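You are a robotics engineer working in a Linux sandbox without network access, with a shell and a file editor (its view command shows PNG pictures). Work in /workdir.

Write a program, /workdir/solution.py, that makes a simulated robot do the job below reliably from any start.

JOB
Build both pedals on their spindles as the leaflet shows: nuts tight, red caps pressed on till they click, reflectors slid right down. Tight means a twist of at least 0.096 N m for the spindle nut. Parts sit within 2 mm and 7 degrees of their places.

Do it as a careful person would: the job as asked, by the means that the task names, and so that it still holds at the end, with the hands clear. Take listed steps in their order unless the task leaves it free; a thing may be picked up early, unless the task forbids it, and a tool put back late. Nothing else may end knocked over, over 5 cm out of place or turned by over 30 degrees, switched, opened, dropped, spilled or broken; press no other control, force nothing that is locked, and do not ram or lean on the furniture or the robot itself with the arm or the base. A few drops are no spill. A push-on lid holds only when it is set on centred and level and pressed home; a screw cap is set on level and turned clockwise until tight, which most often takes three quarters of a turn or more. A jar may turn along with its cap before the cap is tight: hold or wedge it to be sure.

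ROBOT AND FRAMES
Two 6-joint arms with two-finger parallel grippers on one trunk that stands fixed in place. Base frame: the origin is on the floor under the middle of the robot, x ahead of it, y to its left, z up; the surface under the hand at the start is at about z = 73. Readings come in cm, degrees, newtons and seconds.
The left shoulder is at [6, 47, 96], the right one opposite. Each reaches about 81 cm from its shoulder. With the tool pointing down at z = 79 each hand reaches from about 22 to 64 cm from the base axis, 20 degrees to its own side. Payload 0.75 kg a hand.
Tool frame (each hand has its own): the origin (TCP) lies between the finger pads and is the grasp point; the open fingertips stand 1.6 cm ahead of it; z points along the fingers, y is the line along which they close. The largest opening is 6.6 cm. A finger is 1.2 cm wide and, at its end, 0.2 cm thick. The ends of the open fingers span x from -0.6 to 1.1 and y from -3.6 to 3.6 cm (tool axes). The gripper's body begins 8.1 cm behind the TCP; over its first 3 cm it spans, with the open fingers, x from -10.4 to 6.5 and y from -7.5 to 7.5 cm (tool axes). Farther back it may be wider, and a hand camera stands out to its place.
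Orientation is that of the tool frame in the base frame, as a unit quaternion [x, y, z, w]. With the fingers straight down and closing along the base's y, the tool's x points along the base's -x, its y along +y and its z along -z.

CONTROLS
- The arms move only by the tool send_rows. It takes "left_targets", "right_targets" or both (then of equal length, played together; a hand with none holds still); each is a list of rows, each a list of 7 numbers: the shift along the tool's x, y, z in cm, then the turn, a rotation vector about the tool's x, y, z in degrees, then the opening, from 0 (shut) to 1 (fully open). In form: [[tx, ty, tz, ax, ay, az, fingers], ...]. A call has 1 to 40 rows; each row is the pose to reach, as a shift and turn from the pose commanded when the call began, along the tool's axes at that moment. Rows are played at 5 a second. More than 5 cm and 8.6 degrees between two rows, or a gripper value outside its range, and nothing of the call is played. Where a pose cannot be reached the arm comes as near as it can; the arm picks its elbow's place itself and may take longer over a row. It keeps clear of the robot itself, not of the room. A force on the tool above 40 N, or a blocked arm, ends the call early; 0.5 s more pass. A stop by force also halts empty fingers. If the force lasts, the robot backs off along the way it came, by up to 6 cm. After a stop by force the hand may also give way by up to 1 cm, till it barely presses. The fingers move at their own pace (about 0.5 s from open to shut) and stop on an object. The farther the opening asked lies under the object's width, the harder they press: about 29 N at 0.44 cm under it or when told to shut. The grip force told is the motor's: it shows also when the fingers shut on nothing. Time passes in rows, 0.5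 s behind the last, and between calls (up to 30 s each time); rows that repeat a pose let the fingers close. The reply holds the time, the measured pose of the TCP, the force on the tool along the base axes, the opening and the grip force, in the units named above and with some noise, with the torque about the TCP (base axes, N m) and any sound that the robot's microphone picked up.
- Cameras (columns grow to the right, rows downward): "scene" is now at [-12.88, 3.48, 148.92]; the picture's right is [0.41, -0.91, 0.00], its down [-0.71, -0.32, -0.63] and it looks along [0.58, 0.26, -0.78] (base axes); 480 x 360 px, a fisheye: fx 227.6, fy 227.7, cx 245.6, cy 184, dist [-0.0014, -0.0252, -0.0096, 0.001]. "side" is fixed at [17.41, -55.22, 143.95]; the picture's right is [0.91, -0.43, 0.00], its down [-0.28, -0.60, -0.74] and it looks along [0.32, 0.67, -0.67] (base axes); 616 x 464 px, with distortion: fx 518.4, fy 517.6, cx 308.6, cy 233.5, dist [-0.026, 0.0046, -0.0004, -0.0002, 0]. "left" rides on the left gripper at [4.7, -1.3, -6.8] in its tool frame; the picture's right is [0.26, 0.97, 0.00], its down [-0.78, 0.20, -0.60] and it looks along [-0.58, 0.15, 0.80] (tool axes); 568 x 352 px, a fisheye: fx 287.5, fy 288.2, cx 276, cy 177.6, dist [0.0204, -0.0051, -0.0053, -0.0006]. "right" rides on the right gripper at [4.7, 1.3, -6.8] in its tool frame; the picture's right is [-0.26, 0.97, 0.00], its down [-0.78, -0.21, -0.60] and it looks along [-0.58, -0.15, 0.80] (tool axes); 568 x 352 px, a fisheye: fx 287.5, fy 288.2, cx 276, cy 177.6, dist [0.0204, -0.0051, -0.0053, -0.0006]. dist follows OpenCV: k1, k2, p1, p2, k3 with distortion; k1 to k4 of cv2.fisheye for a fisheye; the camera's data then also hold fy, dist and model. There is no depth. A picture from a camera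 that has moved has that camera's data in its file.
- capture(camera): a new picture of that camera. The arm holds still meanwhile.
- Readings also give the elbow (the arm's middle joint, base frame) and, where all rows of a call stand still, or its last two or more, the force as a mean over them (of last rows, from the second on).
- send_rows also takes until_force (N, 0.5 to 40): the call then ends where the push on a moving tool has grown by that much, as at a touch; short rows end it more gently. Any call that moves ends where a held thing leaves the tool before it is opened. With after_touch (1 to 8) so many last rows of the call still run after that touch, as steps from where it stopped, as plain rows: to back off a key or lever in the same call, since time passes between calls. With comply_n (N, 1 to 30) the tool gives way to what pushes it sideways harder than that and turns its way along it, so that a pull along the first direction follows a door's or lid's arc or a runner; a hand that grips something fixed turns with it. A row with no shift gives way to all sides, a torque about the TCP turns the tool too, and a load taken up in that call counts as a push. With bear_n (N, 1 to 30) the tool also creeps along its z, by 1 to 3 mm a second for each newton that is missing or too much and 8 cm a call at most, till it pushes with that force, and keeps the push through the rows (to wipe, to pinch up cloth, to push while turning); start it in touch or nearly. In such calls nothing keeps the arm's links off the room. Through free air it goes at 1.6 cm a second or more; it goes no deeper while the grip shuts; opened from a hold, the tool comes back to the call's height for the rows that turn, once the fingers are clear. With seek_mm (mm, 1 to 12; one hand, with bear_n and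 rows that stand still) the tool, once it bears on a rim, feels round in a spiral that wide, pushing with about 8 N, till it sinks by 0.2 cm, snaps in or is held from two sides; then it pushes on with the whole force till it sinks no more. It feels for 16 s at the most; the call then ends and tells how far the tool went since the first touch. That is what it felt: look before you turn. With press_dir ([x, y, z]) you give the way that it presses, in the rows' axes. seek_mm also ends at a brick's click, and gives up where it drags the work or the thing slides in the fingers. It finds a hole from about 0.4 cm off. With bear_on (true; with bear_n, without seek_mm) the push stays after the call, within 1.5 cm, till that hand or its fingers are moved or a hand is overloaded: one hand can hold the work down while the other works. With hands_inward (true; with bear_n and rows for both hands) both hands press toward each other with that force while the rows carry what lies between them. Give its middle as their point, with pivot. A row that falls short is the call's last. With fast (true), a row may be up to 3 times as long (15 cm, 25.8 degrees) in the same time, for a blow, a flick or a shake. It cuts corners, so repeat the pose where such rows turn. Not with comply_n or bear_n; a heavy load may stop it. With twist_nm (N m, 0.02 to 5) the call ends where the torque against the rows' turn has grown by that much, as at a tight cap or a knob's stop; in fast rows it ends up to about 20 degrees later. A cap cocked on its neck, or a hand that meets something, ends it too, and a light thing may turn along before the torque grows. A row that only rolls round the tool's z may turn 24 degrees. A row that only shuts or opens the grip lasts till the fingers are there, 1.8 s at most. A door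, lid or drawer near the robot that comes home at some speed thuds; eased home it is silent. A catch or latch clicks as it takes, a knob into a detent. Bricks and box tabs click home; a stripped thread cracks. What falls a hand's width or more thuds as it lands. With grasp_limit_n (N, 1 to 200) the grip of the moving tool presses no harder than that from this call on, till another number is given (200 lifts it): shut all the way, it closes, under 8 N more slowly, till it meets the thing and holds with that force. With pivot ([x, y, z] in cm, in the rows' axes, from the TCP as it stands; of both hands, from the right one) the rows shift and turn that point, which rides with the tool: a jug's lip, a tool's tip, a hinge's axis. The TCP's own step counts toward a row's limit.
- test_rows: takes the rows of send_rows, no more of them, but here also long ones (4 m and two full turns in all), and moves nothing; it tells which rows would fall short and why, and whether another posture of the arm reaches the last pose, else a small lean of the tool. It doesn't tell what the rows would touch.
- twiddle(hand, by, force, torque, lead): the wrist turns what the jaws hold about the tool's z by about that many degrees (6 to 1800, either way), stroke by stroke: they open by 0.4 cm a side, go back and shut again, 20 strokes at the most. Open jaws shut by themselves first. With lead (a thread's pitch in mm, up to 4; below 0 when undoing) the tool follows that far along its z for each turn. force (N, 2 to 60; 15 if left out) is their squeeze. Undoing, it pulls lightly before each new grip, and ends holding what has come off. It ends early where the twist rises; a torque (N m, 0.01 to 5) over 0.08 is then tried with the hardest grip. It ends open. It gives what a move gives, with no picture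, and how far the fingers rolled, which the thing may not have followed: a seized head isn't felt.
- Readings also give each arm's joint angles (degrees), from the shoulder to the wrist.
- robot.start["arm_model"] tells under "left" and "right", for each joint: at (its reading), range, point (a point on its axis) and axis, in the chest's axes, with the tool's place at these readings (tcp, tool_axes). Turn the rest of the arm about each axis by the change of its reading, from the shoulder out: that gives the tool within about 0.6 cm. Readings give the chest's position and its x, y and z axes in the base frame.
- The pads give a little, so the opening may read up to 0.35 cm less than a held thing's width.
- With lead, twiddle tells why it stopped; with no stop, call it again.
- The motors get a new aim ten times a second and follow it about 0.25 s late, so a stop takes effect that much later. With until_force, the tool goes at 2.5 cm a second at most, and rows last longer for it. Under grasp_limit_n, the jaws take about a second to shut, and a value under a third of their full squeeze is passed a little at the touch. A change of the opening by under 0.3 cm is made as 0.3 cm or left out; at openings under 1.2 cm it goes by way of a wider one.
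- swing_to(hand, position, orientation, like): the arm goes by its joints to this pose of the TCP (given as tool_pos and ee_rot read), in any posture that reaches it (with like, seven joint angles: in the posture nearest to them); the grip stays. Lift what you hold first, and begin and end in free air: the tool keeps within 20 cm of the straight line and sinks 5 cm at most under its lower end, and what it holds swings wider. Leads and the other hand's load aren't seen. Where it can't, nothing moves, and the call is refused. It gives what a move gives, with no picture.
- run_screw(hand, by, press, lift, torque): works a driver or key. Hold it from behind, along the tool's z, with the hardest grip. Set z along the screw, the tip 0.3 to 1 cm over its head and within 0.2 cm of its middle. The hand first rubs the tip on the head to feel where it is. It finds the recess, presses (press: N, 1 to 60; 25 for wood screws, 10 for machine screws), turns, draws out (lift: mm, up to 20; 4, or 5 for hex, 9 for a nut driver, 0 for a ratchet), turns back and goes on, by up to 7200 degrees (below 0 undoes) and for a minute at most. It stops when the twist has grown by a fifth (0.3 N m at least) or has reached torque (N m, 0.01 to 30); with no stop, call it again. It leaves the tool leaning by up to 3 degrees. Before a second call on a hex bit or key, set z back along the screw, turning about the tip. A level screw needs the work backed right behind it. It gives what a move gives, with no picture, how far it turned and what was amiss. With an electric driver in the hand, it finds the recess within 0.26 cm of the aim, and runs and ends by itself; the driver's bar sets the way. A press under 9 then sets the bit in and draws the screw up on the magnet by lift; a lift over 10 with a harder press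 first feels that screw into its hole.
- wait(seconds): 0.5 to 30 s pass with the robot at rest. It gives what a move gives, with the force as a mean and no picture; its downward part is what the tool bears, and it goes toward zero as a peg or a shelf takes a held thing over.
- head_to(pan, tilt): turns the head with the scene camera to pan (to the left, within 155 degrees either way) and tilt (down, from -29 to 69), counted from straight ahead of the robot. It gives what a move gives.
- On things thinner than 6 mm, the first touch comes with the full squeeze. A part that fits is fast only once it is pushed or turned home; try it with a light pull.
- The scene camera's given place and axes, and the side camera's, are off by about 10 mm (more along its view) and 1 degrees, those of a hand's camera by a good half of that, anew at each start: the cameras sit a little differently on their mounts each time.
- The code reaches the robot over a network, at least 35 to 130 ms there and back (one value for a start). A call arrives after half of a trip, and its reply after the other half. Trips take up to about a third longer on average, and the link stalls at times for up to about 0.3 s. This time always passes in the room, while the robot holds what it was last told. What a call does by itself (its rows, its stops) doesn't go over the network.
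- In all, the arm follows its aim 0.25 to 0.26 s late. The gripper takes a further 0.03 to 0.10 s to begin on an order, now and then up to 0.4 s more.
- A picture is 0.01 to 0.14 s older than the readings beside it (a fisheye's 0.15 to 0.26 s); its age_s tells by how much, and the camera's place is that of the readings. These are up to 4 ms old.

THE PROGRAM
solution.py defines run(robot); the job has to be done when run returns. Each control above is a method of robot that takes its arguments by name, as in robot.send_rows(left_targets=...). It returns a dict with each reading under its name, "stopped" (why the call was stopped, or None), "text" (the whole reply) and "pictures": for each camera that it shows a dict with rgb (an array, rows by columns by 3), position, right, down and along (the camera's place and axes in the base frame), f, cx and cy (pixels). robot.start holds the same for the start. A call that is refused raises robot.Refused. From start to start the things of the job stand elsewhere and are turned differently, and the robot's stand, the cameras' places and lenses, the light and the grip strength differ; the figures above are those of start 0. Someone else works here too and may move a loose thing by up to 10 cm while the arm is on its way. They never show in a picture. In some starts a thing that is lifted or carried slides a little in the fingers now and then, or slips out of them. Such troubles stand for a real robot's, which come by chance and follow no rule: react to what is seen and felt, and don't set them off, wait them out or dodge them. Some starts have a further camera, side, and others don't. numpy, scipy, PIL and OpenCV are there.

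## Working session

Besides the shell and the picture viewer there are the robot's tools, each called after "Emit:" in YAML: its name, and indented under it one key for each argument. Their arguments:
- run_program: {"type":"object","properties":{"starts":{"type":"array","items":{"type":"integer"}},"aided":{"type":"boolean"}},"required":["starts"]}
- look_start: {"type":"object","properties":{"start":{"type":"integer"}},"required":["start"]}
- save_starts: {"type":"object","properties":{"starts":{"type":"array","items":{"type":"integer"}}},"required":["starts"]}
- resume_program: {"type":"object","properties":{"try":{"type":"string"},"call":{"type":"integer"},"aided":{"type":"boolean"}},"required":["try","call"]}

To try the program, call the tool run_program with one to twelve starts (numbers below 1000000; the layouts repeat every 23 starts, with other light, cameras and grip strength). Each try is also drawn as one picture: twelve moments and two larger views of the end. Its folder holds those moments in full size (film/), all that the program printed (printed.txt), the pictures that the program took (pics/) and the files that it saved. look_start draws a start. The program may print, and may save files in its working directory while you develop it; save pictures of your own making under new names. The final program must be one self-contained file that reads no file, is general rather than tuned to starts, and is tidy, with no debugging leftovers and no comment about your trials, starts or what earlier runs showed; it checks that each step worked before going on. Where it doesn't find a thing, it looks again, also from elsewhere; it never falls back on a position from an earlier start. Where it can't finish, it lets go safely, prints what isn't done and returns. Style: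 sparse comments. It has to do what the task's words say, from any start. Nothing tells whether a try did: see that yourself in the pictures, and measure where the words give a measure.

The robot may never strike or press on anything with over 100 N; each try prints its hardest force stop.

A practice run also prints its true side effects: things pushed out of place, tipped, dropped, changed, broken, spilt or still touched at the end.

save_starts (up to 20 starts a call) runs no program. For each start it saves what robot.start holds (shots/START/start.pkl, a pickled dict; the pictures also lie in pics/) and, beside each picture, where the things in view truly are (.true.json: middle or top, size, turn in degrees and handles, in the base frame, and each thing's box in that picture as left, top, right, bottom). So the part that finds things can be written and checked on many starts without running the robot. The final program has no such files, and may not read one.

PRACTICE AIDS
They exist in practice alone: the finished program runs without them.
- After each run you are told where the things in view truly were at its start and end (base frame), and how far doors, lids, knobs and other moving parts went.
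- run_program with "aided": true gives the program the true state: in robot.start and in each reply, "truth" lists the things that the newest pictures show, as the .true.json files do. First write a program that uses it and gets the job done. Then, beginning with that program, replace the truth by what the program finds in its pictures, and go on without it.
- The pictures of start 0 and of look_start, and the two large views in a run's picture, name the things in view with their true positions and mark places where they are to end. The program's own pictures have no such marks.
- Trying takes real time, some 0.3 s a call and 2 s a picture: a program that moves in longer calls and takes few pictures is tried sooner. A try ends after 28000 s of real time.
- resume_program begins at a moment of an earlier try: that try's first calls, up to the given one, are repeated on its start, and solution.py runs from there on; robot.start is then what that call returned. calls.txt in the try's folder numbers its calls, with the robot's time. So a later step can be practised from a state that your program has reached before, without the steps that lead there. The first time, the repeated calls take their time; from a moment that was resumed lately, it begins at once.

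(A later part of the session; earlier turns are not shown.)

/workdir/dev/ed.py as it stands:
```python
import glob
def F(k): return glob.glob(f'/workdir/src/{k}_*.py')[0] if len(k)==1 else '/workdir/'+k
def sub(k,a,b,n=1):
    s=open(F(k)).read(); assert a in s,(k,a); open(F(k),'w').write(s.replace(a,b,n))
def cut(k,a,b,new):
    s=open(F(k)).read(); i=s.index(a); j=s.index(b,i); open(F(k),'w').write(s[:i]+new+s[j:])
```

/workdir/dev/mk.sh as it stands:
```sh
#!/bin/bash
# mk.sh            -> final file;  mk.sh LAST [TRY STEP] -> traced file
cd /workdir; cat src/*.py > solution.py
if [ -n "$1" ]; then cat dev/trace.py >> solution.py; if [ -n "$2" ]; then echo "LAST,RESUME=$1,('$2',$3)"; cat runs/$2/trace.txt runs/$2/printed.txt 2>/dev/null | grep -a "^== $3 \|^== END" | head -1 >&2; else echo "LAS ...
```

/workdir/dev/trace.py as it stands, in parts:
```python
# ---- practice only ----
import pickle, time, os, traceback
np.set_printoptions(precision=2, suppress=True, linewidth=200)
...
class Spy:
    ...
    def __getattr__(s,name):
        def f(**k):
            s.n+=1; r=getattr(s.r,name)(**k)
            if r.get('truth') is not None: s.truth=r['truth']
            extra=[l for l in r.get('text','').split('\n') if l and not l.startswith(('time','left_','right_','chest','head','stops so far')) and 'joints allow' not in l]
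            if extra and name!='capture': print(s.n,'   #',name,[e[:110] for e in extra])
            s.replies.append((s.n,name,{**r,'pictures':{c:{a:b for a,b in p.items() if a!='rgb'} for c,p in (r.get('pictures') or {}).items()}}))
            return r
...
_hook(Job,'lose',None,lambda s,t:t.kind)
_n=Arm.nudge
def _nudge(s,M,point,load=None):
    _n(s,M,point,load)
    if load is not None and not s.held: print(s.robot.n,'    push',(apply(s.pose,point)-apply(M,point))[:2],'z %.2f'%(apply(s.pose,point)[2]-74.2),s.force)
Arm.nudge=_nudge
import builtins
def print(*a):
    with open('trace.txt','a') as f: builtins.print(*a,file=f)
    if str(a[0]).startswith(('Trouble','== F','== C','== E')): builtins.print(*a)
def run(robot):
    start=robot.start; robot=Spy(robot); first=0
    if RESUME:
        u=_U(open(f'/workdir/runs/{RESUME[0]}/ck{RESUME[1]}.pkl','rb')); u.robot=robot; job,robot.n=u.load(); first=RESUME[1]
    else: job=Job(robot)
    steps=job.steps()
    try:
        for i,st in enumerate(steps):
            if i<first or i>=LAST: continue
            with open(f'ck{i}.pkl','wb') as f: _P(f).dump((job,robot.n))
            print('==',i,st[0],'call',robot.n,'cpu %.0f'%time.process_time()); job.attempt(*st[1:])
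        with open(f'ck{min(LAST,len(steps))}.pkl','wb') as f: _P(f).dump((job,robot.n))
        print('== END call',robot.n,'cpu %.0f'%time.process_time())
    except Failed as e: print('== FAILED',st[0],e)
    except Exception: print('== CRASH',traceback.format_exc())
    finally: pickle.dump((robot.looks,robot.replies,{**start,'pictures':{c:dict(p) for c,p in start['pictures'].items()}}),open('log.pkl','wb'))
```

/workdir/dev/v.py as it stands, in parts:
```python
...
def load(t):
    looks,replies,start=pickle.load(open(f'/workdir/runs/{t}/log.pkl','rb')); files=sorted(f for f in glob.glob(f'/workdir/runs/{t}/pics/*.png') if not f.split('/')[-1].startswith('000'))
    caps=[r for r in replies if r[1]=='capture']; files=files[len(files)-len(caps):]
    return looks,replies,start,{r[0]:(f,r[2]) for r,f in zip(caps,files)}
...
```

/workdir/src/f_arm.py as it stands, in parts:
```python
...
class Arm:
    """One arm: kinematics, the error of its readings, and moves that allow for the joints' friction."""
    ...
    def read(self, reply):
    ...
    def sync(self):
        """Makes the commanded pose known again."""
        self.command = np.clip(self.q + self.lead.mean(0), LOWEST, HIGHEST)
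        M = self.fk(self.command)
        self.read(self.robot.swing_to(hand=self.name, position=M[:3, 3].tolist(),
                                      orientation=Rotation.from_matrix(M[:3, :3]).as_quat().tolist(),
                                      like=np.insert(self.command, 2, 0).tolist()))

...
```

View /tmp/a.png

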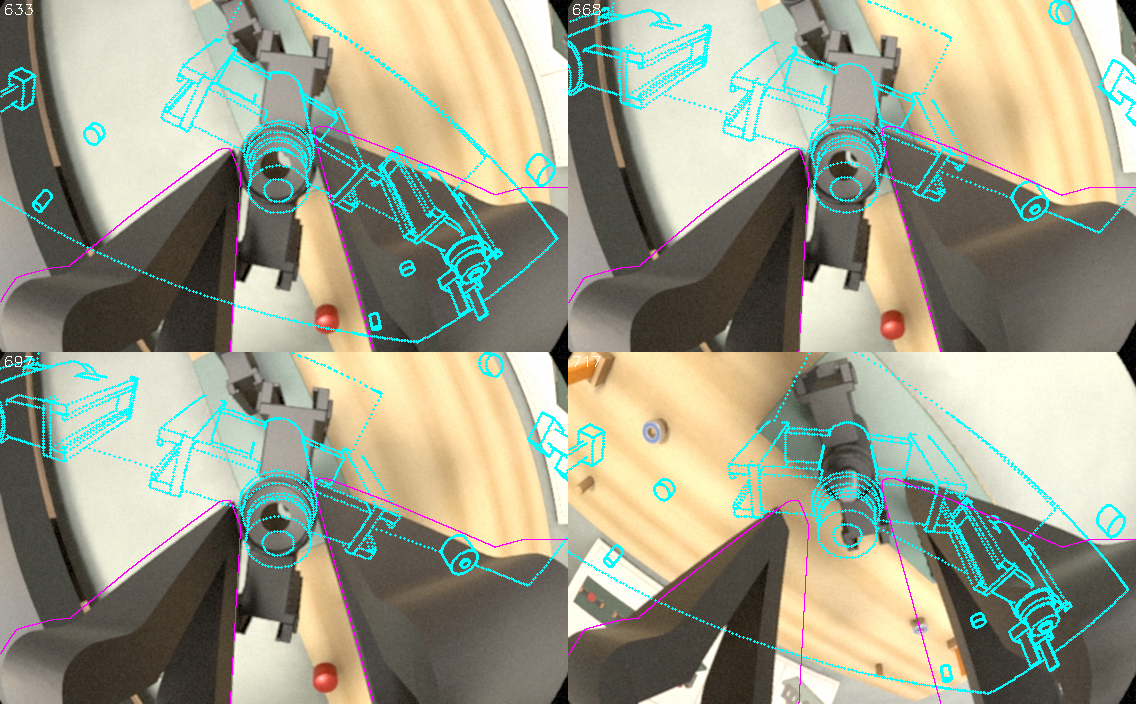

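```bash
cd /workdir/runs/045_start0; ls; ls pics | wc -l; ls pics | sed -n '1,6p;250,270p' | tr '\n' ' '; ls pics | tail -5; sed -n 640,644p calls.txt | cut -c1-300; grep -c capture calls.txt
```

```text
calls.txt
ck0.pkl
ck1.pkl
ck10.pkl
ck11.pkl
ck12.pkl
ck13.pkl
ck14.pkl
ck15.pkl
ck2.pkl
ck3.pkl
ck4.pkl
ck5.pkl
ck6.pkl
ck7.pkl
ck8.pkl
ck9.pkl
film
film.png
log.pkl
pics
printed.txt
solution.py
trace.txt
362
000_left.json 000_left.png 000_right.json 000_right.png 000_scene.json 000_scene.png 494_right.png 498_right.json 498_right.png 501_right.json 501_right.png 518_right.json 518_right.png 525_left.json 525_left.png 528_left.json 528_left.png 534_left.json 534_left.png 539_left.json 539_left.png 546_left.json 546_left.png 549_left.json 549_left.png 553_left.json 553_left.png 979_left.png
982_left.json
982_left.png
999_left.json
999_left.png
640 970.9 s send_rows
641 971.7 s send_rows
642 974.0 s send_rows
643 976.6 s send_rows
644 979.2 s send_rows
177
```

```bash
cd /workdir/dev; python - <<'E'
from ed import *
sub('dev/v.py',"files=sorted(f for f in glob.glob(f'/workdir/runs/{t}/pics/*.png') if not f.split('/')[-1].startswith('000'))","files=sorted((f for f in glob.glob(f'/workdir/runs/{t}/pics/*.png') if not f.split('/')[-1].startswith('000')),key=lambda f:int(f.split('/')[-1].split('_')[0]))")
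import pickle,collections
for s in (0,4,7,18,20,2):
    looks,replies,start=pickle.load(open(f'/workdir/runs/045_start{s}/log.pkl','rb'))
    L=[(n,l) for n,name,r in replies for l in r.get('text','').split('\n') if 'joints allow' in l]
    print(s,len(L),[n for n,l in L][:60]); 
    if L: print(L[0][1])
E
```

```text
0 1145 [2, 4, 7, 8, 9, 10, 12, 13, 15, 17, 18, 20, 21, 23, 24, 26, 27, 28, 30, 31, 32, 33, 34, 35, 37, 38, 40, 41, 43, 44, 45, 47, 48, 50, 51, 52, 54, 55, 56, 58, 59, 60, 62, 63, 65, 66, 67, 68, 69, 70, 71, 73, 74, 76, 77, 78, 79, 80, 80, 81]
left joints allow a turn about the tool's z of: [320.0, -20.0]
4 1352 [2, 4, 7, 8, 9, 10, 12, 13, 15, 17, 18, 20, 21, 23, 24, 25, 27, 28, 29, 31, 32, 33, 34, 35, 36, 38, 39, 41, 43, 44, 46, 47, 49, 50, 51, 53, 54, 55, 57, 58, 59, 61, 62, 64, 65, 66, 67, 68, 70, 71, 72, 73, 74, 76, 77, 78, 79, 81, 82, 83]
left joints allow a turn about the tool's z of: [320.0, -20.0]
7 1169 [2, 4, 7, 8, 9, 10, 12, 13, 15, 16, 18, 19, 20, 22, 23, 24, 26, 27, 28, 30, 31, 32, 33, 35, 36, 37, 38, 39, 40, 41, 43, 44, 46, 48, 49, 50, 52, 53, 54, 56, 57, 58, 60, 61, 62, 64, 65, 66, 67, 69, 70, 72, 73, 74, 75, 76, 77, 78, 80, 81]
left joints allow a turn about the tool's z of: [320.0, -20.0]
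18 1017 [2, 4, 7, 8, 9, 10, 12, 13, 15, 16, 18, 19, 20, 22, 23, 24, 26, 27, 29, 30, 31, 33, 34, 35, 36, 37, 38, 40, 41, 43, 44, 46, 47, 48, 50, 51, 53, 54, 56, 57, 58, 60, 61, 63, 64, 66, 67, 68, 69, 70, 72, 73, 75, 76, 77, 78, 79, 79, 80, 81]
left joints allow a turn about the tool's z of: [320.0, -20.0]
20 1188 [2, 4, 7, 8, 9, 10, 11, 13, 14, 16, 18, 19, 20, 22, 23, 25, 26, 27, 29, 30, 31, 33, 34, 35, 36, 37, 38, 40, 41, 43, 45, 46, 47, 49, 50, 52, 53, 54, 56, 57, 58, 60, 61, 63, 64, 66, 67, 68, 69, 70, 71, 73, 74, 76, 77, 78, 79, 80, 81, 82]
left joints allow a turn about the tool's z of: [320.0, -20.0]
2 1049 [2, 4, 7, 8, 9, 10, 12, 13, 15, 17, 18, 20, 21, 23, 24, 25, 27, 28, 29, 31, 32, 33, 34, 35, 36, 38, 39, 41, 43, 44, 46, 47, 49, 50, 51, 53, 54, 55, 57, 58, 59, 61, 62, 64, 65, 66, 67, 68, 69, 71, 72, 73, 74, 75, 76, 77, 78, 80, 81, 83]
left joints allow a turn about the tool's z of: [320.0, -20.0]
../old/dev/ex.py:12:            extra=[l for l in t.split('\n') if l and not l.startswith(('time','left_','right_','chest','head','stops so far')) and 'joints allow' not in l]
../old/ex.py:12:            extra=[l for l in t.split('\n') if l and not l.startswith(('time','left_','right_','chest','head','stops so far')) and 'joints allow' not in l]grep: ../old/dev/ck_m_hoverb.pkl: binary file matches
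grep: ../old/dev/ck_moved.pkl: binary file matches
grep: ../old/dev/ck_m_nut.pkl: binary file matches
grep: ../old/dev/ck_body-6.pkl: binary file matches
grep: ../old/dev/ck_m_body.pkl: binary file matches
grep: ../old/dev/ck_hoverb.pkl: binary file matches
grep: ../old/dev/ck_body0.pkl: binary file matches
grep: ../old/dev/ck_m_hoverr.pkl: binary file matches
grep: ../old/dev/ck_m_hoverc.pkl: binary file matches
grep: ../old/dev/ck_m_hovern.pkl: binary file matches
grep: ../old/dev/ck_m_cap.pkl: binary file matches
grep: ../old/dev/ck_m_refl.pkl: binary file matches
grep: ../old/dev/ck_bearing0.pkl: binary file matches
grep: ../old/dev/ck_m_bearing.pkl: binary file matches
```

```bash
cd /workdir/dev; python - <<'E'
from ed import *
sub('dev/trace.py',"_n=Arm.nudge\n","""_n=Arm.nudge
_play=play; _MOVES=[]
def play(commands,**o):
    before={a:(a.q,a.command,a.lead) for a in commands}
    try: _play(commands,**o)
    finally:
        for a in commands: _MOVES.append((a.robot.n,a.name,*before[a],np.array(commands[a]),a.q,sys._getframe(1).f_code.co_name,sys._getframe(2).f_code.co_name,np.r_[a.force,a.reply[a.name+'_moment']]))
""")
sub('dev/trace.py',"import pickle, time,","import sys, pickle, time,")
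sub('dev/trace.py',"    finally: pickle.dump(","    finally: pickle.dump(_MOVES,open('moves.pkl','wb')); pickle.dump(")
E
./mk.sh 9 045_start0 8
```

```text
== 8 the right nut call 576 cpu 22
```

Emit:
resume_program:
  try: "045_start0"
  call: 576
  aided: true

```text
start 0: the program ran to its end; ended at 1205 s after 170 calls; force stops 0; side effects: none; picture: runs/046_start0/film.png
truly, at the start (base frame, cm): pedal body middle [65.6, 16.8, 77.7], turned 28.0 degrees; pedal bearing middle [55.5, 16.0, 75.3], turned -90.0 degrees; amber reflector middle [54.5, 24.0, 77.0], turned -90.0 degrees; amber reflector middle [54.5, 29.5, 77.0], turned -90.0 degrees; pedal body middle [64.7, -15.7, 77.7], turned 19.0 degrees; pedal bearing middle [55.5, -17.0, 75.3], turned -90.0 degrees; amber reflector middle [54.5, -25.0, 77.0], turned -90.0 degrees; amber reflector middle [54.5, -30.5, 77.0], turned -90.0 degrees; spindle nut middle [42.9, 14.9, 74.6], turned 28.0 degrees; dust cap middle [36.8, 20.6, 74.1], turned -153.0 degrees; spindle nut middle [47.0, -17.0, 74.6], turned -90.0 degrees; dust cap middle [41.9, -23.9, 75.3], turned -177.0 degrees; blue nipple driver middle [36.2, 49.0, 79.6], turned -90.0 degrees; rim plug middle [25.3, 47.6, 75.2], turned -90.0 degrees; driver holder middle [36.0, 49.0, 75.3], turned -90.0 degrees; rim plug middle [21.7, 47.6, 75.2], turned -90.0 degrees
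truly, at the end (base frame, cm): pedal body middle [44.8, 6.0, 80.3], turned 89.0 degrees; pedal bearing middle [44.8, 6.1, 83.7], turned -98.0 degrees; amber reflector middle [53.6, 24.0, 77.0], turned -90.0 degrees; amber reflector middle [53.6, 29.5, 77.0], turned -90.0 degrees; pedal body middle [44.6, -6.3, 80.3], turned 85.0 degrees; pedal bearing middle [44.6, -6.4, 83.7], turned -82.0 degrees; amber reflector middle [53.6, -25.0, 77.0], turned -90.0 degrees; amber reflector middle [53.6, -30.5, 77.0], turned -90.0 degrees; spindle nut middle [44.8, 6.0, 84.4], turned 1.0 degrees; dust cap middle [36.8, 20.6, 74.1], turned -153.0 degrees; spindle nut middle [44.6, -6.4, 84.4], turned -123.0 degrees; dust cap middle [41.0, -23.9, 75.3], turned -177.0 degrees; pedal holder middle [44.7, -0.2, 79.6], turned -91.0 degrees; pedal parts board middle [55.6, -0.5, 74.7], turned -90.0 degrees; blue nipple driver middle [36.2, 49.0, 79.6], turned -90.0 degrees; driver holder middle [36.0, 49.0, 75.3], turned -90.0 degrees
== END call 746 cpu 5
```

```bash
cd /workdir/dev; cat > m.py <<'E'
# m.py TRY a b -> joint moves
import sys,pickle,numpy as np
np.set_printoptions(precision=2,suppress=True,linewidth=220,sign=' ',floatmode='fixed')
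J=[1,2,4]
for n,name,q0,c0,lead,C,q,f1,f2,F in pickle.load(open(f'/workdir/runs/{sys.argv[1]}/moves.pkl','rb')):
    if int(sys.argv[2])<=n<=int(sys.argv[3]): print(n,name[0],(f2 if f1 in('follow',) else f1)[:5].ljust(5),'%2d'%len(C),'q',q[J],'dq',(q-q0)[J],'cmd-q',(C[-1]-q)[J],'lead',lead[:,J].T.ravel(),'Fr %.0f'%((F[0]+F[1]*(1 if name=='right' else -1))*.707))
E
python m.py 046_start0 620 705
```

```text
620 r nudge 11 q [ 37.51  72.27  56.26] dq [ 0.11  0.43 -0.84] cmd-q [ 0.02 -1.03  0.50] lead [-2.64 -0.15 -1.00 -0.19 -0.10  0.47] Fr -3
621 r nudge  4 q [ 37.71  72.48  55.81] dq [ 0.20  0.21 -0.46] cmd-q [-0.06 -0.81  0.59] lead [-2.64 -0.15 -1.00 -0.19 -0.10  0.47] Fr 5
622 r rest   3 q [ 37.64  72.62  55.68] dq [-0.07  0.14 -0.13] cmd-q [-1.32 -0.73  0.31] lead [-2.64 -0.15 -1.00 -0.19 -0.10  0.47] Fr 7
623 r slide  3 q [ 35.93  71.82  58.29] dq [-1.72 -0.79  2.61] cmd-q [-2.36 -1.91  0.99] lead [-2.64 -0.15 -1.00 -0.19 -0.10  0.47] Fr -0
624 r rest   1 q [ 35.92  72.21  58.11] dq [-0.01  0.38 -0.18] cmd-q [-1.33 -0.98  0.38] lead [-2.54 -0.15 -1.00 -0.19 -0.10  0.50] Fr 8
626 r trave  1 q [ 35.21  72.19  58.80] dq [-0.63 -0.28  0.84] cmd-q [-2.44 -1.44  0.90] lead [-2.54 -0.15 -1.00 -0.19 -0.10  0.50] Fr 3
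627 r trave 25 q [ 47.47  49.13  81.91] dq [ 12.26 -23.06  23.10] cmd-q [-0.06 -1.77  0.82] lead [-2.50 -0.15 -1.00 -0.19 -0.10  0.50] Fr -6
628 r trave  1 q [ 47.91  50.00  80.46] dq [ 0.43  0.87 -1.44] cmd-q [-0.17 -0.66  0.19] lead [-2.50 -0.12 -1.00 -0.19 -0.10  0.50] Fr 3
629 r rest   1 q [ 48.03  50.20  80.39] dq [ 0.12  0.20 -0.07] cmd-q [-1.44 -0.83  0.27] lead [-2.50 -0.13 -1.00 -0.27 -0.10  0.50] Fr -1
631 r slide  2 q [ 48.05  53.10  77.12] dq [ 0.04  2.88 -3.31] cmd-q [ 0.18 -1.48  0.76] lead [-2.50 -0.13 -1.00 -0.27 -0.10  0.50] Fr 3
632 r rest   1 q [ 48.13  53.37  76.99] dq [ 0.08  0.27 -0.13] cmd-q [-1.34 -0.92  0.33] lead [-2.50 -0.02 -1.00 -0.30 -0.10  0.50] Fr 10
634 r nudge  6 q [ 48.75  52.97  77.06] dq [ 0.60 -0.40  0.04] cmd-q [-0.16 -1.48  0.57] lead [-2.50 -0.02 -1.00 -0.30 -0.10  0.50] Fr -13
635 r nudge 10 q [ 48.38  53.38  76.11] dq [-0.37  0.41 -0.95] cmd-q [-2.57 -1.06  0.48] lead [-2.50 -0.07 -1.00 -0.30 -0.10  0.50] Fr 15
636 r nudge 10 q [ 48.55  52.71  77.24] dq [ 0.17 -0.67  1.12] cmd-q [-0.05 -1.28  0.49] lead [-2.53 -0.07 -1.00 -0.30 -0.10  0.50] Fr -5
637 r nudge 10 q [ 48.52  52.70  76.76] dq [-0.03 -0.01 -0.48] cmd-q [-2.65 -0.64  0.12] lead [-2.53 -0.06 -1.00 -0.30 -0.10  0.50] Fr 15
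638 r nudge  6 q [ 48.49  53.28  76.66] dq [-0.04  0.58 -0.10] cmd-q [-1.28 -1.23  0.76] lead [-2.57 -0.06 -1.00 -0.30 -0.10  0.50] Fr 0
639 r nudge  5 q [ 48.72  52.88  77.14] dq [ 0.23 -0.40  0.48] cmd-q [-0.20 -1.44  0.58] lead [-2.57 -0.06 -1.00 -0.30 -0.10  0.50] Fr -14
640 r nudge 10 q [ 48.30  53.49  76.05] dq [-0.42  0.61 -1.09] cmd-q [-2.52 -1.26  0.64] lead [-2.57 -0.11 -1.00 -0.30 -0.10  0.50] Fr 16
641 r nudge 10 q [ 48.30  52.84  77.05] dq [ 0.00 -0.65  1.00] cmd-q [ 0.16 -1.41  0.68] lead [-2.55 -0.11 -1.00 -0.30 -0.10  0.50] Fr -2
642 r roll   8 q [ 48.91  52.39  77.46] dq [ 0.61 -0.45  0.41] cmd-q [-0.45 -0.96  0.27] lead [-2.55 -0.01 -1.00 -0.30 -0.10  0.50] Fr -14
643 r nudge 10 q [ 48.59  52.83  76.60] dq [-0.32  0.43 -0.86] cmd-q [-2.54 -1.08  0.54] lead [-2.55 -0.01 -1.00 -0.30 -0.10  0.50] Fr 15
644 r nudge  2 q [ 48.36  53.25  76.41] dq [-0.23  0.43 -0.19] cmd-q [-2.55 -1.08  0.92] lead [-2.55 -0.01 -1.00 -0.30 -0.10  0.50] Fr 13
645 r nudge 10 q [ 48.51  53.13  76.78] dq [ 0.15 -0.12  0.37] cmd-q [-0.01 -1.59  0.83] lead [-2.55 -0.01 -1.00 -0.30 -0.10  0.50] Fr -10
646 r nudge 10 q [ 48.05  53.88  75.74] dq [-0.45  0.75 -1.04] cmd-q [-2.40 -1.40  0.69] lead [-2.55 -0.01 -1.00 -0.30 -0.10  0.50] Fr 17
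647 r nudge 10 q [ 48.34  53.28  76.64] dq [ 0.28 -0.60  0.89] cmd-q [ 0.16 -1.74  0.97] lead [-2.50 -0.01 -1.00 -0.30 -0.10  0.50] Fr -7
648 r nudge  1 q [ 48.84  52.92  76.70] dq [ 0.50 -0.36  0.07] cmd-q [-0.28 -1.39  0.91] lead [-2.50  0.05 -1.00 -0.30 -0.10  0.50] Fr -14
649 r nudge 10 q [ 48.54  53.17  76.51] dq [-0.30  0.25 -0.19] cmd-q [-2.68 -0.90  0.40] lead [-2.50 -0.07 -1.00 -0.30 -0.10  0.50] Fr 16
650 r nudge  2 q [ 48.02  53.96  75.86] dq [-0.52  0.79 -0.65] cmd-q [-2.38 -1.45  0.83] lead [-2.56 -0.07 -1.00 -0.30 -0.10  0.50] Fr 14
651 r rest   3 q [ 47.83  54.35  75.47] dq [-0.19  0.39 -0.39] cmd-q [-1.09 -1.04  0.59] lead [-2.50 -0.07 -1.00 -0.30 -0.10  0.50] Fr 12
652 r roll  34 q [ 47.47  55.00  74.96] dq [-0.36  0.66 -0.51] cmd-q [-0.74 -1.69  1.10] lead [-2.50 -0.07 -1.00 -0.30 -0.10  0.50] Fr 2
653 r rest   3 q [ 47.45  55.20  74.96] dq [-0.02  0.20  0.00] cmd-q [-1.26 -0.85  0.20] lead [-2.50 -0.07 -1.00 -0.30 -0.10  0.50] Fr 8
654 r roll  16 q [ 47.45  55.69  74.45] dq [-0.00  0.49 -0.51] cmd-q [-1.26 -1.34  0.71] lead [-2.50 -0.07 -1.00 -0.30 -0.10  0.50] Fr 5
655 r nudge  6 q [ 48.27  53.67  76.50] dq [ 0.82 -2.02  2.04] cmd-q [ 0.20 -2.08  1.03] lead [-2.50 -0.07 -1.00 -0.30 -0.10  0.50] Fr -13
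656 r nudge  1 q [ 48.50  53.41  76.77] dq [ 0.22 -0.26  0.27] cmd-q [ 0.05 -1.85  0.81] lead [-2.50  0.03 -1.00 -0.30 -0.10  0.50] Fr -10
657 r nudge  6 q [ 48.50  52.71  77.24] dq [ 0.01 -0.69  0.47] cmd-q [-1.21 -1.15  0.32] lead [-2.50  0.03 -1.00 -0.30 -0.10  0.50] Fr -4
658 r nudge  2 q [ 48.50  52.72  76.78] dq [-0.01  0.01 -0.46] cmd-q [-1.23 -0.66  0.01] lead [-2.50  0.03 -1.00 -0.30 -0.10  0.48] Fr 3
659 r rest   3 q [ 48.28  53.21  76.19] dq [-0.22  0.49 -0.59] cmd-q [-1.01 -1.14  0.78] lead [-2.50  0.03 -1.00 -0.30 -0.10  0.48] Fr -2
660 r roll  34 q [ 48.33  53.27  76.13] dq [ 0.05  0.05 -0.06] cmd-q [-1.07 -1.20  0.84] lead [-2.50  0.03 -1.00 -0.30 -0.10  0.48] Fr -7
661 r rest   3 q [ 48.32  53.45  75.88] dq [-0.01  0.19 -0.25] cmd-q [-1.22 -0.84  0.44] lead [-2.50  0.03 -1.00 -0.30 -0.10  0.48] Fr 7
662 r roll  16 q [ 48.32  53.52  76.03] dq [ 0.00  0.06  0.15] cmd-q [-1.22 -0.90  0.29] lead [-2.50  0.03 -1.00 -0.30 -0.10  0.48] Fr -6
663 r rest   1 q [ 48.33  53.75  75.70] dq [ 0.01  0.23 -0.33] cmd-q [-1.24 -0.88  0.52] lead [-2.50  0.03 -1.00 -0.30 -0.10  0.48] Fr 9
665 r nudge  4 q [ 48.31  53.81  76.13] dq [ 0.23 -0.38  0.69] cmd-q [ 0.02 -1.95  1.43] lead [-2.50  0.03 -1.00 -0.30 -0.10  0.48] Fr -4
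666 r nudge  6 q [ 48.31  52.72  77.43] dq [-0.00 -1.09  1.30] cmd-q [-1.24 -0.85  0.14] lead [-2.50  0.03 -1.00 -0.30 -0.10  0.50] Fr 3
667 r nudge  2 q [ 48.27  53.33  76.57] dq [-0.04  0.61 -0.86] cmd-q [-1.20 -1.24  0.58] lead [-2.50  0.03 -0.97 -0.30 -0.10  0.46] Fr 5
668 r nudge  6 q [ 48.31  53.20  76.73] dq [ 0.04 -0.13  0.16] cmd-q [-2.79 -0.51  0.10] lead [-2.50  0.03 -0.97 -0.30 -0.10  0.46] Fr 17
669 r nudge  2 q [ 48.12  53.38  76.71] dq [-0.19  0.17 -0.02] cmd-q [-2.64 -0.81  0.26] lead [-2.60  0.03 -0.97 -0.30 -0.10  0.46] Fr 14
670 r nudge  3 q [ 48.04  53.55  76.54] dq [-0.08  0.17 -0.17] cmd-q [-2.69 -0.81  0.27] lead [-2.62  0.03 -0.97 -0.30 -0.10  0.46] Fr 10
671 r nudge 10 q [ 48.12  53.81  76.64] dq [ 0.08  0.27  0.10] cmd-q [ 0.18 -1.97  0.99] lead [-2.64  0.03 -0.97 -0.30 -0.10  0.46] Fr -10
672 r nudge  1 q [ 48.14  53.80  76.58] dq [ 0.02 -0.02 -0.06] cmd-q [ 0.23 -1.95  1.03] lead [-2.64  0.08 -1.00 -0.30 -0.10  0.50] Fr -1
673 r rest   3 q [ 48.12  53.79  76.55] dq [-0.02 -0.01 -0.03] cmd-q [-1.23 -0.64  0.23] lead [-2.64  0.13 -1.00 -0.30 -0.10  0.50] Fr 12
674 r roll  34 q [ 47.81  54.38  76.37] dq [-0.31  0.59 -0.18] cmd-q [-0.92 -1.23  0.41] lead [-2.64  0.13 -1.00 -0.30 -0.10  0.50] Fr -9
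675 r rest   3 q [ 47.80  54.37  76.11] dq [-0.01 -0.01 -0.26] cmd-q [-1.24 -0.64  0.46] lead [-2.64  0.13 -1.00 -0.30 -0.10  0.50] Fr 6
676 r roll  16 q [ 47.80  54.62  76.14] dq [ 0.00  0.25  0.03] cmd-q [-1.25 -0.88  0.43] lead [-2.64  0.13 -1.00 -0.30 -0.10  0.50] Fr 4
677 r nudge  4 q [ 48.15  54.03  76.44] dq [ 0.35 -0.59  0.30] cmd-q [ 0.28 -2.17  1.15] lead [-2.64  0.13 -1.00 -0.30 -0.10  0.50] Fr -10
678 r nudge  1 q [ 48.29  53.82  76.55] dq [ 0.14 -0.21  0.11] cmd-q [ 0.19 -1.96  1.03] lead [-2.64  0.18 -1.00 -0.30 -0.10  0.50] Fr -1
679 r nudge  6 q [ 48.32  53.25  77.12] dq [ 0.04 -0.57  0.57] cmd-q [-1.25 -1.38  0.45] lead [-2.64  0.19 -1.00 -0.30 -0.10  0.50] Fr -2
680 r nudge  6 q [ 48.11  53.45  76.22] dq [-0.22  0.20 -0.91] cmd-q [-2.69 -0.86  0.42] lead [-2.64  0.19 -1.00 -0.30 -0.10  0.49] Fr 18
681 r nudge  2 q [ 47.77  54.12  76.09] dq [-0.34  0.67 -0.13] cmd-q [-2.49 -1.32  0.95] lead [-2.66  0.19 -1.00 -0.30 -0.10  0.49] Fr 16
682 r nudge 11 q [ 48.33  53.46  76.78] dq [ 0.57 -0.66  0.70] cmd-q [ 0.13 -1.64  0.87] lead [-2.60  0.19 -1.00 -0.30 -0.10  0.50] Fr -3
683 r nudge 11 q [ 48.08  53.80  76.09] dq [-0.26  0.34 -0.70] cmd-q [-2.71 -0.99  0.33] lead [-2.60  0.17 -1.00 -0.30 -0.10  0.50] Fr 10
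684 r nudge 11 q [ 48.31  53.58  76.69] dq [ 0.24 -0.22  0.60] cmd-q [ 0.14 -1.74  0.94] lead [-2.64  0.17 -1.00 -0.30 -0.10  0.50] Fr -8
685 r rest   3 q [ 48.49  53.38  76.80] dq [ 0.18 -0.20  0.11] cmd-q [-1.42 -0.45  0.09] lead [-2.64  0.16 -1.00 -0.30 -0.10  0.50] Fr 11
687 r roll  34 q [ 48.48  53.43  76.76] dq [-0.01  0.05 -0.04] cmd-q [-1.41 -0.50  0.13] lead [-2.64  0.16 -1.00 -0.30 -0.10  0.50] Fr -14
688 r roll   3 q [ 48.50  53.38  76.83] dq [ 0.02 -0.05  0.07] cmd-q [-1.40 -0.34 -0.11] lead [-2.64  0.16 -1.00 -0.30 -0.10  0.50] Fr -6
689 r roll   3 q [ 48.51  53.38  76.82] dq [ 0.00 -0.00 -0.01] cmd-q [-1.40 -0.34 -0.10] lead [-2.64  0.16 -1.00 -0.30 -0.10  0.50] Fr -6
690 r roll   3 q [ 48.51  53.37  76.80] dq [ 0.00 -0.00 -0.01] cmd-q [-1.40 -0.33 -0.09] lead [-2.64  0.16 -1.00 -0.30 -0.10  0.50] Fr -4
691 r roll   3 q [ 48.50  53.38  76.74] dq [-0.00  0.01 -0.06] cmd-q [-1.40 -0.35 -0.02] lead [-2.64  0.16 -1.00 -0.30 -0.10  0.50] Fr -5
692 r roll   3 q [ 48.38  53.62  76.48] dq [-0.13  0.23 -0.26] cmd-q [-1.27 -0.58  0.24] lead [-2.64  0.16 -1.00 -0.30 -0.10  0.50] Fr 2
693 r roll   3 q [ 48.51  53.37  76.74] dq [ 0.14 -0.25  0.26] cmd-q [-1.41 -0.33 -0.02] lead [-2.64  0.16 -1.00 -0.30 -0.10  0.50] Fr 9
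694 r roll   3 q [ 48.39  53.57  76.59] dq [-0.12  0.20 -0.14] cmd-q [-1.29 -0.53  0.12] lead [-2.64  0.16 -1.00 -0.30 -0.10  0.50] Fr 10
695 r roll   3 q [ 48.38  53.59  76.57] dq [-0.01  0.02 -0.03] cmd-q [-1.28 -0.56  0.15] lead [-2.64  0.16 -1.00 -0.30 -0.10  0.50] Fr 2
696 r roll   3 q [ 48.38  53.60  76.58] dq [-0.00  0.00  0.01] cmd-q [-1.28 -0.56  0.13] lead [-2.64  0.16 -1.00 -0.30 -0.10  0.50] Fr 3
697 r roll   3 q [ 48.38  53.59  76.57] dq [ 0.00 -0.00 -0.01] cmd-q [-1.28 -0.56  0.14] lead [-2.64  0.16 -1.00 -0.30 -0.10  0.50] Fr -5
698 r roll   3 q [ 48.38  53.59  76.57] dq [ 0.00  0.00  0.00] cmd-q [-1.28 -0.56  0.14] lead [-2.64  0.16 -1.00 -0.30 -0.10  0.50] Fr -4
699 r roll   3 q [ 48.39  53.56  76.62] dq [ 0.00 -0.03  0.05] cmd-q [-1.28 -0.53  0.10] lead [-2.64  0.16 -1.00 -0.30 -0.10  0.50] Fr -7
700 r roll   3 q [ 48.38  53.57  76.63] dq [-0.00  0.00  0.01] cmd-q [-1.28 -0.53  0.08] lead [-2.64  0.16 -1.00 -0.30 -0.10  0.50] Fr -7
701 r roll   3 q [ 48.50  53.38  76.77] dq [ 0.11 -0.19  0.13] cmd-q [-1.39 -0.34 -0.05] lead [-2.64  0.16 -1.00 -0.30 -0.10  0.50] Fr 3
702 r roll  29 q [ 48.39  53.59  76.55] dq [-0.10  0.21 -0.22] cmd-q [-1.29 -0.55  0.16] lead [-2.64  0.16 -1.00 -0.30 -0.10  0.50] Fr 5
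703 r rest   3 q [ 48.38  53.62  76.47] dq [-0.01  0.04 -0.08] cmd-q [-1.23 -0.69  0.28] lead [-2.64  0.16 -1.00 -0.30 -0.10  0.50] Fr 6
704 r roll  16 q [ 48.39  53.44  76.45] dq [ 0.01 -0.19 -0.02] cmd-q [-1.23 -0.50  0.30] lead [-2.64  0.16 -1.00 -0.30 -0.10  0.50] Fr 9
705 r nudge  8 q [ 48.26  52.90  76.84] dq [-0.13 -0.54  0.39] cmd-q [-2.91 -0.11 -0.11] lead [-2.64  0.16 -1.00 -0.30 -0.10  0.50] Fr 15
```

```bash
cd /workdir/dev; cat > yaw.py <<'E'
import sys,pickle,numpy as np,re
for t in sys.argv[1:]:
    looks,replies,start=pickle.load(open(f'/workdir/runs/{t}/log.pkl','rb'))
    steps=[(int(m[2]),m[1]) for m in re.finditer(r'^== (\d+) .* call (\d+)',open(f'/workdir/runs/{t}/trace.txt').read(),re.M)]
    last={}; out={1:[],-1:[]}; H=None
    for n,name,r in replies:
        if name!='capture': continue
        for x in r.get('truth') or []:
            if x['name']=='pedal holder': H=x
        for x in r.get('truth') or []:
            if x['name']=='pedal body' and abs(x['centre'][2]-80.3)<.15 and H and abs(x['centre'][0]-H['centre'][0])<1:
                s=int(np.sign(x['centre'][1]-H['centre'][1])); y=(x['yaw']-H['yaw']+90)%180-90
                if abs(y-last.get(s,999))>1.1: out[s].append('%d(s%s):%.0f'%(n,[k for c,k in steps if c<n][-1],y)); last[s]=y
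    print(t,'L',*out[1],'\n            R',*out[-1])
E
python yaw.py 045_start{0,4,7,18,20,2} 044_start9 046_start0; python v.py 045_start0 633 668 697 717
```

```text
045_start0 L 186(s3):-59 202(s3):0 
            R 282(s4):-30 300(s4):0 668(s8):25 799(s8):23
045_start4 L 385(s3):-29 402(s3):0 
            R 471(s4):-80 486(s4):0 902(s8):-5
045_start7 L 231(s3):10 251(s3):1 
            R 366(s4):41 383(s4):-2 401(s4):0
045_start18 L 180(s3):60 200(s3):0 
            R 322(s4):39 345(s4):-1 1100(s13):1 1166(s14):-1
045_start20 L 185(s3):60 207(s3):0 978(s11):3 
            R 303(s4):89 318(s4):1
045_start2 L 266(s3):30 280(s3):0 
            R 346(s4):-30 364(s4):0
044_start9 L 440(s7):0 
            R 440(s7):1
046_start0 L 582(s8):0 
            R 582(s8):0 713(s8):-4
```

View /tmp/a.png

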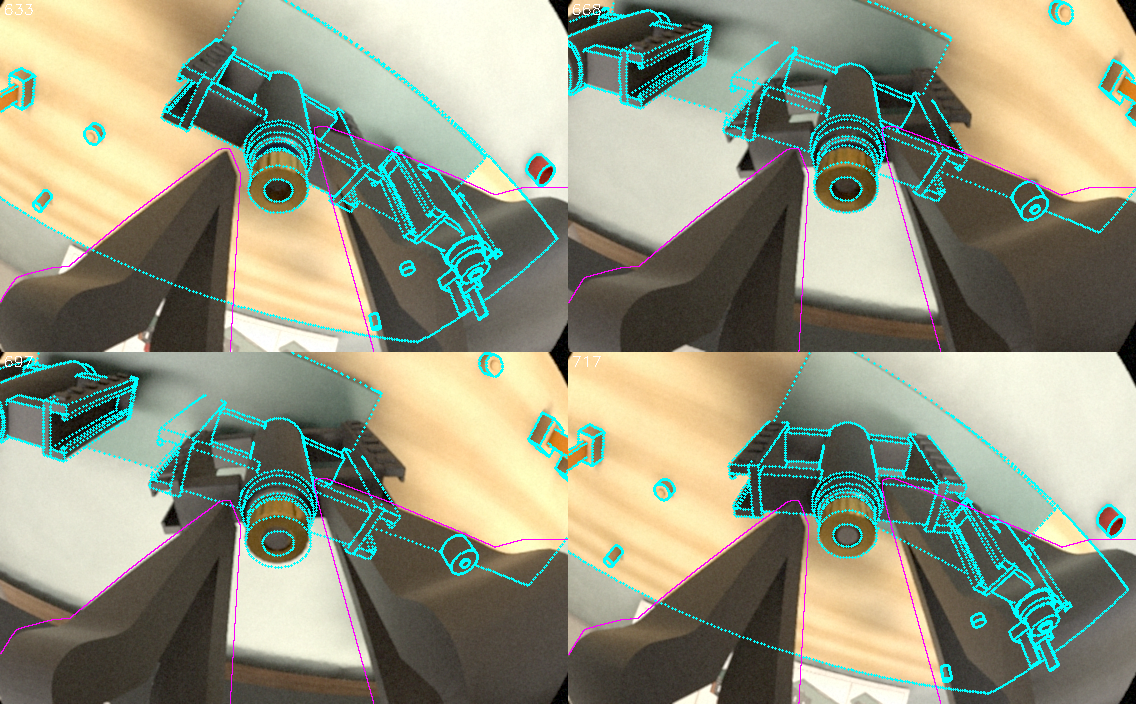

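```bash
cd /workdir
cat src/g_filter.py src/h_find.py src/e_parts.py
```

```text
class Filter:
    """One Kalman filter over the arms' errors, the cameras' mounts and the poses of all things."""

    def __init__(self):
        self.nodes, self.cover = [], np.zeros((0, 0))

    def add(self, node, spread):
        node.slot = slice(len(self.cover), len(self.cover) + len(spread))
        self.nodes.append(node)
        self.cover = linalg.block_diag(self.cover, np.diag(np.square(spread)))
        return node

    def slopes(self, node):
        """How the node's pose changes, in its own axes, with the whole state."""
        J = np.zeros((6, len(self.cover)))
        if node:
            J[:, node.slot] = node.slopes()
        return J + carried(node.state) @ self.slopes(node.parent) if node and node.parent else J

    def replace(self, thing, rows):
        F = np.eye(len(self.cover))
        F[thing.slot] = rows
        self.cover = F @ self.cover @ F.T

    def hand_over(self, thing, parent):
        """The thing stays where it is, but rides on another parent from now on."""
        rows = self.slopes(thing)
        thing.state, thing.parent = inv(parent.pose) @ thing.pose if parent else thing.pose, parent
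        self.replace(thing, rows - carried(thing.state) @ self.slopes(parent))

    def place(self, thing, parent, state, spread):
        """Forgets where the thing was and puts it at a new pose on this parent."""
        thing.state, thing.parent = state, parent
        self.replace(thing, 0)
        self.loosen(thing, spread)

    def loosen(self, thing, spread, frame=None):
        """Adds doubt along and about the axes of a frame, by default the base's axes at the thing."""
        A = carried(inv(pose(thing.at) if frame is None else frame) @ thing.pose)
        self.cover[thing.slot, thing.slot] += A @ np.diag(np.square(spread)) @ A.T

    def fade(self, arm):
        """What was learnt about the error at the tool fades as the arm moves on."""
        keep, spread = np.ones(len(self.cover)), np.zeros(len(self.cover))
        keep[arm.slot][12:], spread[arm.slot] = 0.97 * np.exp(-norm(arm.q - arm.seen_at) / 60), ARM_SPREAD
        self.cover = self.cover * np.outer(keep, keep) + np.diag((1 - keep ** 2) * spread ** 2)
        arm.correct(arm.state * keep[arm.slot], 0)
        arm.seen_at = arm.q

    def move(self, states, x):
        for node, state in zip(self.nodes, states):
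            node.correct(state, x[node.slot])

    def in_view(self, view, things):
        """For each thing, how its pose in the camera changes with the whole state."""
        camera = self.slopes(view.camera)
        return [self.slopes(thing) - carried(inv(view.pose) @ thing.pose) @ camera for thing in things]

    def doubt(self, match, rows):
        """By how many pixels the edges of a match may be off."""
        match.search(2)
        points = match.points[::max(len(match.points) // 8, 1)]
        M = inv(match.view.pose) @ match.thing.pose
        steps = np.array([carried(pose(p))[:3] for p in points])
        spread = np.sqrt(np.einsum("nij,jk,nik->n", steps, rows @ self.cover @ rows.T, steps))
        return np.mean(spread / norm(apply(M, points))) * match.view.f[0] * 0.7

    def fit(self, view, things, scene, start=None):
        """Fits the state to the edges of these things. Returns the matches; only good ones count."""
        states = [node.state for node in self.nodes]
        x = np.zeros(len(self.cover)) if start is None else start
        matches, spans, moved = [], None, np.inf
        for turn in itertools.count():
            self.move(states, x) if x.any() else None
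            view.pose = view.camera.pose
            if moved > 2.5:
                matches = [m for m in (Match(view, thing, scene) for thing in things) if len(m.points) >= 6]
                rows, moved = self.in_view(view, [m.thing for m in matches]), 0
            if not matches:
                x = 0 * x
                break
            if spans is None:
                doubt = np.average([self.doubt(*pair) for pair in zip(matches, rows)],
                                   weights=[len(m.points) for m in matches])
                spans = [span for span in (45, 30, 20, 13, 8, 5) if span < 3.5 * doubt] + [4, 3, 3]
            last = turn == len(spans) - 1
            for m in matches:
                m.search(spans[turn])
            used = [(m, A) for m, A in zip(matches, rows) if not last or m.support() > GOOD]
            J = np.vstack([m.slopes @ A for m, A in used] + [np.zeros((0, len(x)))])
            misses = np.concatenate([m.misses for m, _ in used] + [[]])
            weights = np.concatenate([np.full(len(m.misses), min(1, (10 + 0.06 * len(m.points)) / len(m.points)))
                                      for m, _ in used] + [[]])
            before = x
            x, information = solve(J, misses, weights, self.cover, x, spans[turn])
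            if last:
                self.cover = np.linalg.solve(np.eye(len(x)) + self.cover @ information, self.cover)
                self.cover = (self.cover + self.cover.T) / 2
                break
            moved += np.abs(J @ (x - before)).max(initial=0)
        self.move(states, x)
        view.pose = view.camera.pose
        return matches


GOOD = 0.42


def coloured(view, kind):
    """The pixels that have the colour of this kind of thing."""
    red, yellow, light = np.moveaxis(view.tone - view.tint, -1, 0)
    if kind == "cap":
        return red - yellow > 0.5
    if kind == "reflector":
        return (red > 0.75) & (yellow > 0.65)
    if kind == "nut":
        return ndimage.binary_fill_holes((yellow - 0.9 * red > 0.19) & (yellow > 0.42) & (red < 0.72))
    if kind == "bearing":
        return ndimage.binary_fill_holes((yellow < 0.03) & (light > 2))
    if kind == "holder":
        return (red < -0.1) & (yellow > 0.05)
    if kind == "board":
        return (red > 0.17) & (red < 0.75) & (yellow > 0.27)
    return (light < 2.28) & (red > -0.02) & (red < 0.36) & (yellow < 0.29)


def seen_through(view, uv, things):
    return cast(things, view.pose[:3, 3], view.rays(uv) @ view.pose[:3, :3].T)


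def grid(xs, ys):
    return np.stack(np.meshgrid(xs, ys, indexing="ij"), -1).reshape(-1, 2)


def board_pose(view):
    """The board's pose from its outline in a wide view, or None."""
    xs, ys = np.arange(25, 90, 0.4), np.arange(-60, 60, 0.4)
    xy = grid(xs, ys)
    uv = view.project(np.c_[xy, np.full(len(xy), TABLE + 1.2)])
    ij = np.clip(np.round(uv), 0, view.size - 1).astype(int)
    wood = (coloured(view, "board")[ij[:, 1], ij[:, 0]] & view.shows(uv)).reshape(len(xs), -1)
    labels, count = ndimage.label(ndimage.binary_opening(wood, iterations=3))
    if count:
        points = xy[labels.ravel() == 1 + np.argmax(np.bincount(labels.ravel())[1:])]
        corners = cv2.boxPoints(cv2.minAreaRect(points.astype(np.float32)))
        short, long = sorted(np.diff(corners[:3], axis=0), key=norm)
        if abs(norm(short) - 2 * BOARD.half[0]) < 5 and abs(norm(long) - 2 * BOARD.half[1]) < 5:
            R = rz(wrap(heading(long) + 90, 180))
            return pose(np.r_[corners.mean(0), TABLE + 0.6] - R @ BOARD.centre, R)


def resting_turns(kind, uneven):
    """The ways in which a part may lie, the upright ones first."""
    if kind == "holder":
        return [rz(a) for a in range(-40, 41, 10)]
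    if kind in ("body", "reflector"):
        flat = rx(90) if kind == "body" else ry(90)
        return [rz(a) for a in range(0, 180, 15)] + [rz(a) @ flat for a in range(0, 360, 15)]
    return [np.eye(3)] + [rz(a) @ ry(tilt) for tilt in ((28, 52, 90) if uneven else (90,))
                          for a in range(0, 180 if tilt == 90 else 360, 30)]


class Window:
    """The pixels of a view around a place, for comparing a part's silhouette with its colour."""

    def __init__(self, view, kind, place, others):
        self.view, self.middle = view, view.project(place)
        half = 1.5 * MODELS[kind].radius * view.f[0] / norm(place - view.pose[:3, 3]) + 4
        line = np.arange(-int(half), half, int(half / 18) + 1)
        uv = np.round(self.middle) + grid(line, line)
        uv = uv[view.shows(uv, 0)].astype(int)
        self.depth, stuff, which = seen_through(view, uv, others)
        plain = (stuff != STUFF["none"]) & np.array([t.kind != kind for t in others] + [True])[which]
        self.uv, self.depth, self.stuff = uv[plain], self.depth[plain], stuff[plain]
        self.rays = view.rays(self.uv) @ view.pose[:3, :3].T
        self.mask = coloured(view, kind)[self.uv[:, 1], self.uv[:, 0]]

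    def compare(self, thing):
        """Overlap, union and the level shift that would bring the silhouette onto the colour."""
        depth, stuff, _ = cast([thing], self.view.pose[:3, 3], self.rays)
        shown = depth < np.minimum(self.depth + 0.3, 200)
        known = ~shown | (stuff != STUFF["none"])
        shift = np.zeros(3)
        if shown.any() and self.mask.any():
            centres = np.array([self.uv[shown].mean(0), self.uv[self.mask].mean(0)])
            shift = np.diff(self.view.at_height(centres, thing.middle[2]), axis=0)[0]
        return np.r_[np.sum(shown & self.mask & known), np.sum((shown | self.mask) & known), shift]


def overlap(windows, thing):
    counts = np.array([window.compare(thing) for window in windows])
    shares = counts[:, :2] / np.maximum(counts[:, 1:2], 40)
    return shares[:, 0].sum() / max(shares[:, 1].sum(), 0.3), shares[:, 1] @ counts[:, 2:] / max(shares[:, 1].sum(), 0.3)


def refine(thing, views, others, spread):
    """Fits a thing's edges in several views. Returns the share of them that agree."""
    guess, x = thing.state, np.zeros(6)
    A = carried(pose(R=guess[:3, :3]))
    for span in (7, 5, 3, 3):
        matches = [m for m in (Match(view, thing, others + [thing]) for view in views) if len(m.points)]
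        if not matches:
            return 0
        for m in matches:
            m.search(span)
        x, _ = solve(np.vstack([m.slopes for m in matches]), np.concatenate([m.misses for m in matches]), 0.3,
                     A @ np.diag(np.square(spread)) @ A.T, x, span)
        thing.state = guess @ step(x)
    return np.average([m.support() for m in matches], weights=[len(m.points) for m in matches])


def hollow(cap, views, end):
    """How much darker the cap's inner wall looks than its rim, if that end (0 or 1) is the open one."""
    a = np.arange(0, 360, 10) * DEG
    ring, outward = np.c_[np.cos(a), np.sin(a), 0 * a], 2 * end - 1
    darker = []
    for view in views:
        sight = unit(apply(inv(cap.pose), view.pose[:3, 3]) - cap.model.middle)
        if 0.3 < outward * sight[2] < 0.985:
            far = ring[ring @ unit(sight * [1, 1, 0]) < -0.5]
            points = [radius * far + (0, 0, 2.1 * end - outward * depth) for radius, depth in ((1.22, 0), (1.1, 0.5))]
            uv = view.project(apply(cap.pose, points))
            if view.shows(uv).all():
                rim, wall = np.log(cv2.remap(view.rgb[..., 0], uv.astype(np.float32), None, cv2.INTER_LINEAR) + 5)
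                darker.append(np.median(rim - wall))
    return np.median(darker) if darker else None


# The board's frame lies on its top, under the middle of the holder; a part's frame lies in its foot.
BOARD = box((-17.5, 13.5), (-40, 40), (-1.2, 0), "rim", top="wood")
PLATE = box((-4.51, 4.51), (-10.48, 10.48), (0, 1.38), "slate", top="green")
SPINDLE_Y, TIP, SLOT_X = 6.2, 10.8, 3.9
SEAT = {"body": 2.6, "bearing": 9.2, "nut": 9.8, "cap": 9.0, "reflector": 3.25}
TWO_ENDED = ("bearing", "nut", "reflector")
STANDS = {"bearing": [(-3, 16.5, 0.8)], "reflector": [(-4, 24.5, 0), (-4, 30, 0)]}


def board_model():
    shapes = [BOARD, box((-16.97, -15.33), (-4.5, 4.5), (0, 0.02), "paper")]
    for s in (1, -1):
        shapes += [cylinder(7.55, s * 21.54, 0.57, (0, 2.04), "peg"), cylinder(-3, s * 16.5, 0.71, (0, 0.8), "peg")]
        shapes += [box((-5.31, -2.69), (s * y - 0.92, s * y + 0.92), (0, 1.4), "peg") for y in (24.5, 30)]
    return Model(shapes)


def holder_model():
    shapes = [PLATE]
    for s in (1, -1):
        shapes += [cylinder(0, s * SPINDLE_Y, 0.9, (1.38, SEAT["body"]), "steel"),
                   cylinder(0, s * SPINDLE_Y, 0.55, (SEAT["body"], 5), "none"),
                   cylinder(0, s * SPINDLE_Y, 0.44, (5, 9.7), "none"),
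                   cylinder(0, s * SPINDLE_Y, 0.37, (9.7, TIP), "steel")]
    return Model(shapes)


def body_model():
    shapes = [cylinder(0, 0, 1.25, (0, 6.45), "black"), cylinder(0, 0, 1.1, (6.45, 7), "black")]
    for s in (1, -1):
        shapes += [box((s, s * 3.23), (-0.78, 0.78), zs, "black") for zs in ((5.38, 6.1), (0.27, 1.1))]
        shapes += [box((s * 3.23, s * 3.6), (-1.1, 1.1), (0.27, 6.1), "black"),
                   box((s * 3.6, s * 4.36), (-1.1, 1.1), (0.27, 0.6), "black")]
        for t in (1, -1):
            shapes += [box((s * 3.6, s * 4.36), (t * 0.75, t * 1.1), (0.27, 6.1), "black"),
                       box((s * 4.2, s * 4.36), (t * 0.55, t * 0.75), (0.27, 6.1), "black"),
                       box((s * 3.5, s * 4.1), (t * 1.1, t * 1.24), (0.6, 5.8), "none")]
    return Model(shapes)


MODELS = {
    "board": board_model(),
    "surroundings": Model([box((x, 34), (-24, 24), (-1.2, z), "none") for x, z in ((15, 0.5), (19, 9), (24, 26))]
                          + [box((-45, 30), (s * 46, s * 60), (-1.2, 12), "none") for s in (1, -1)]),
    "hand": Model([box((-1, 1.4), (-2.8, 2.8), (-1, 1.6), "none"), box((-3, 2.5), (-5, 5), (-8, -1), "none"),
                   box((-4, 4), (-8, 8), (-13, -7.5), "none"), box((-10.4, 6.5), (-3, 3), (-13, -7), "none"),
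                   cylinder(0, 0, 4.5, (-24, -13), "none")]),
    "holder": holder_model(),
    "body": body_model(),
    "bearing": Model([cylinder(0, 0, 0.95, (0, 0.6), "shine", rings=((0.83, "blue"), (0.58, "shine")))]),
    "nut": Model([cylinder(0, 0, 0.88, (0, 0.85), "brass", rings=((0.42, "bore"),))]),
    "cap": Model([cylinder(0, 0, 1.3, (0, 2.02), "red"), cylinder(0, 0, 0.4, (2.02, 2.2), "red")]),
    "reflector": Model([box((-0.25, 0.25), (-0.67, 0.67), (0, 5.6), "amber")]),
}
```

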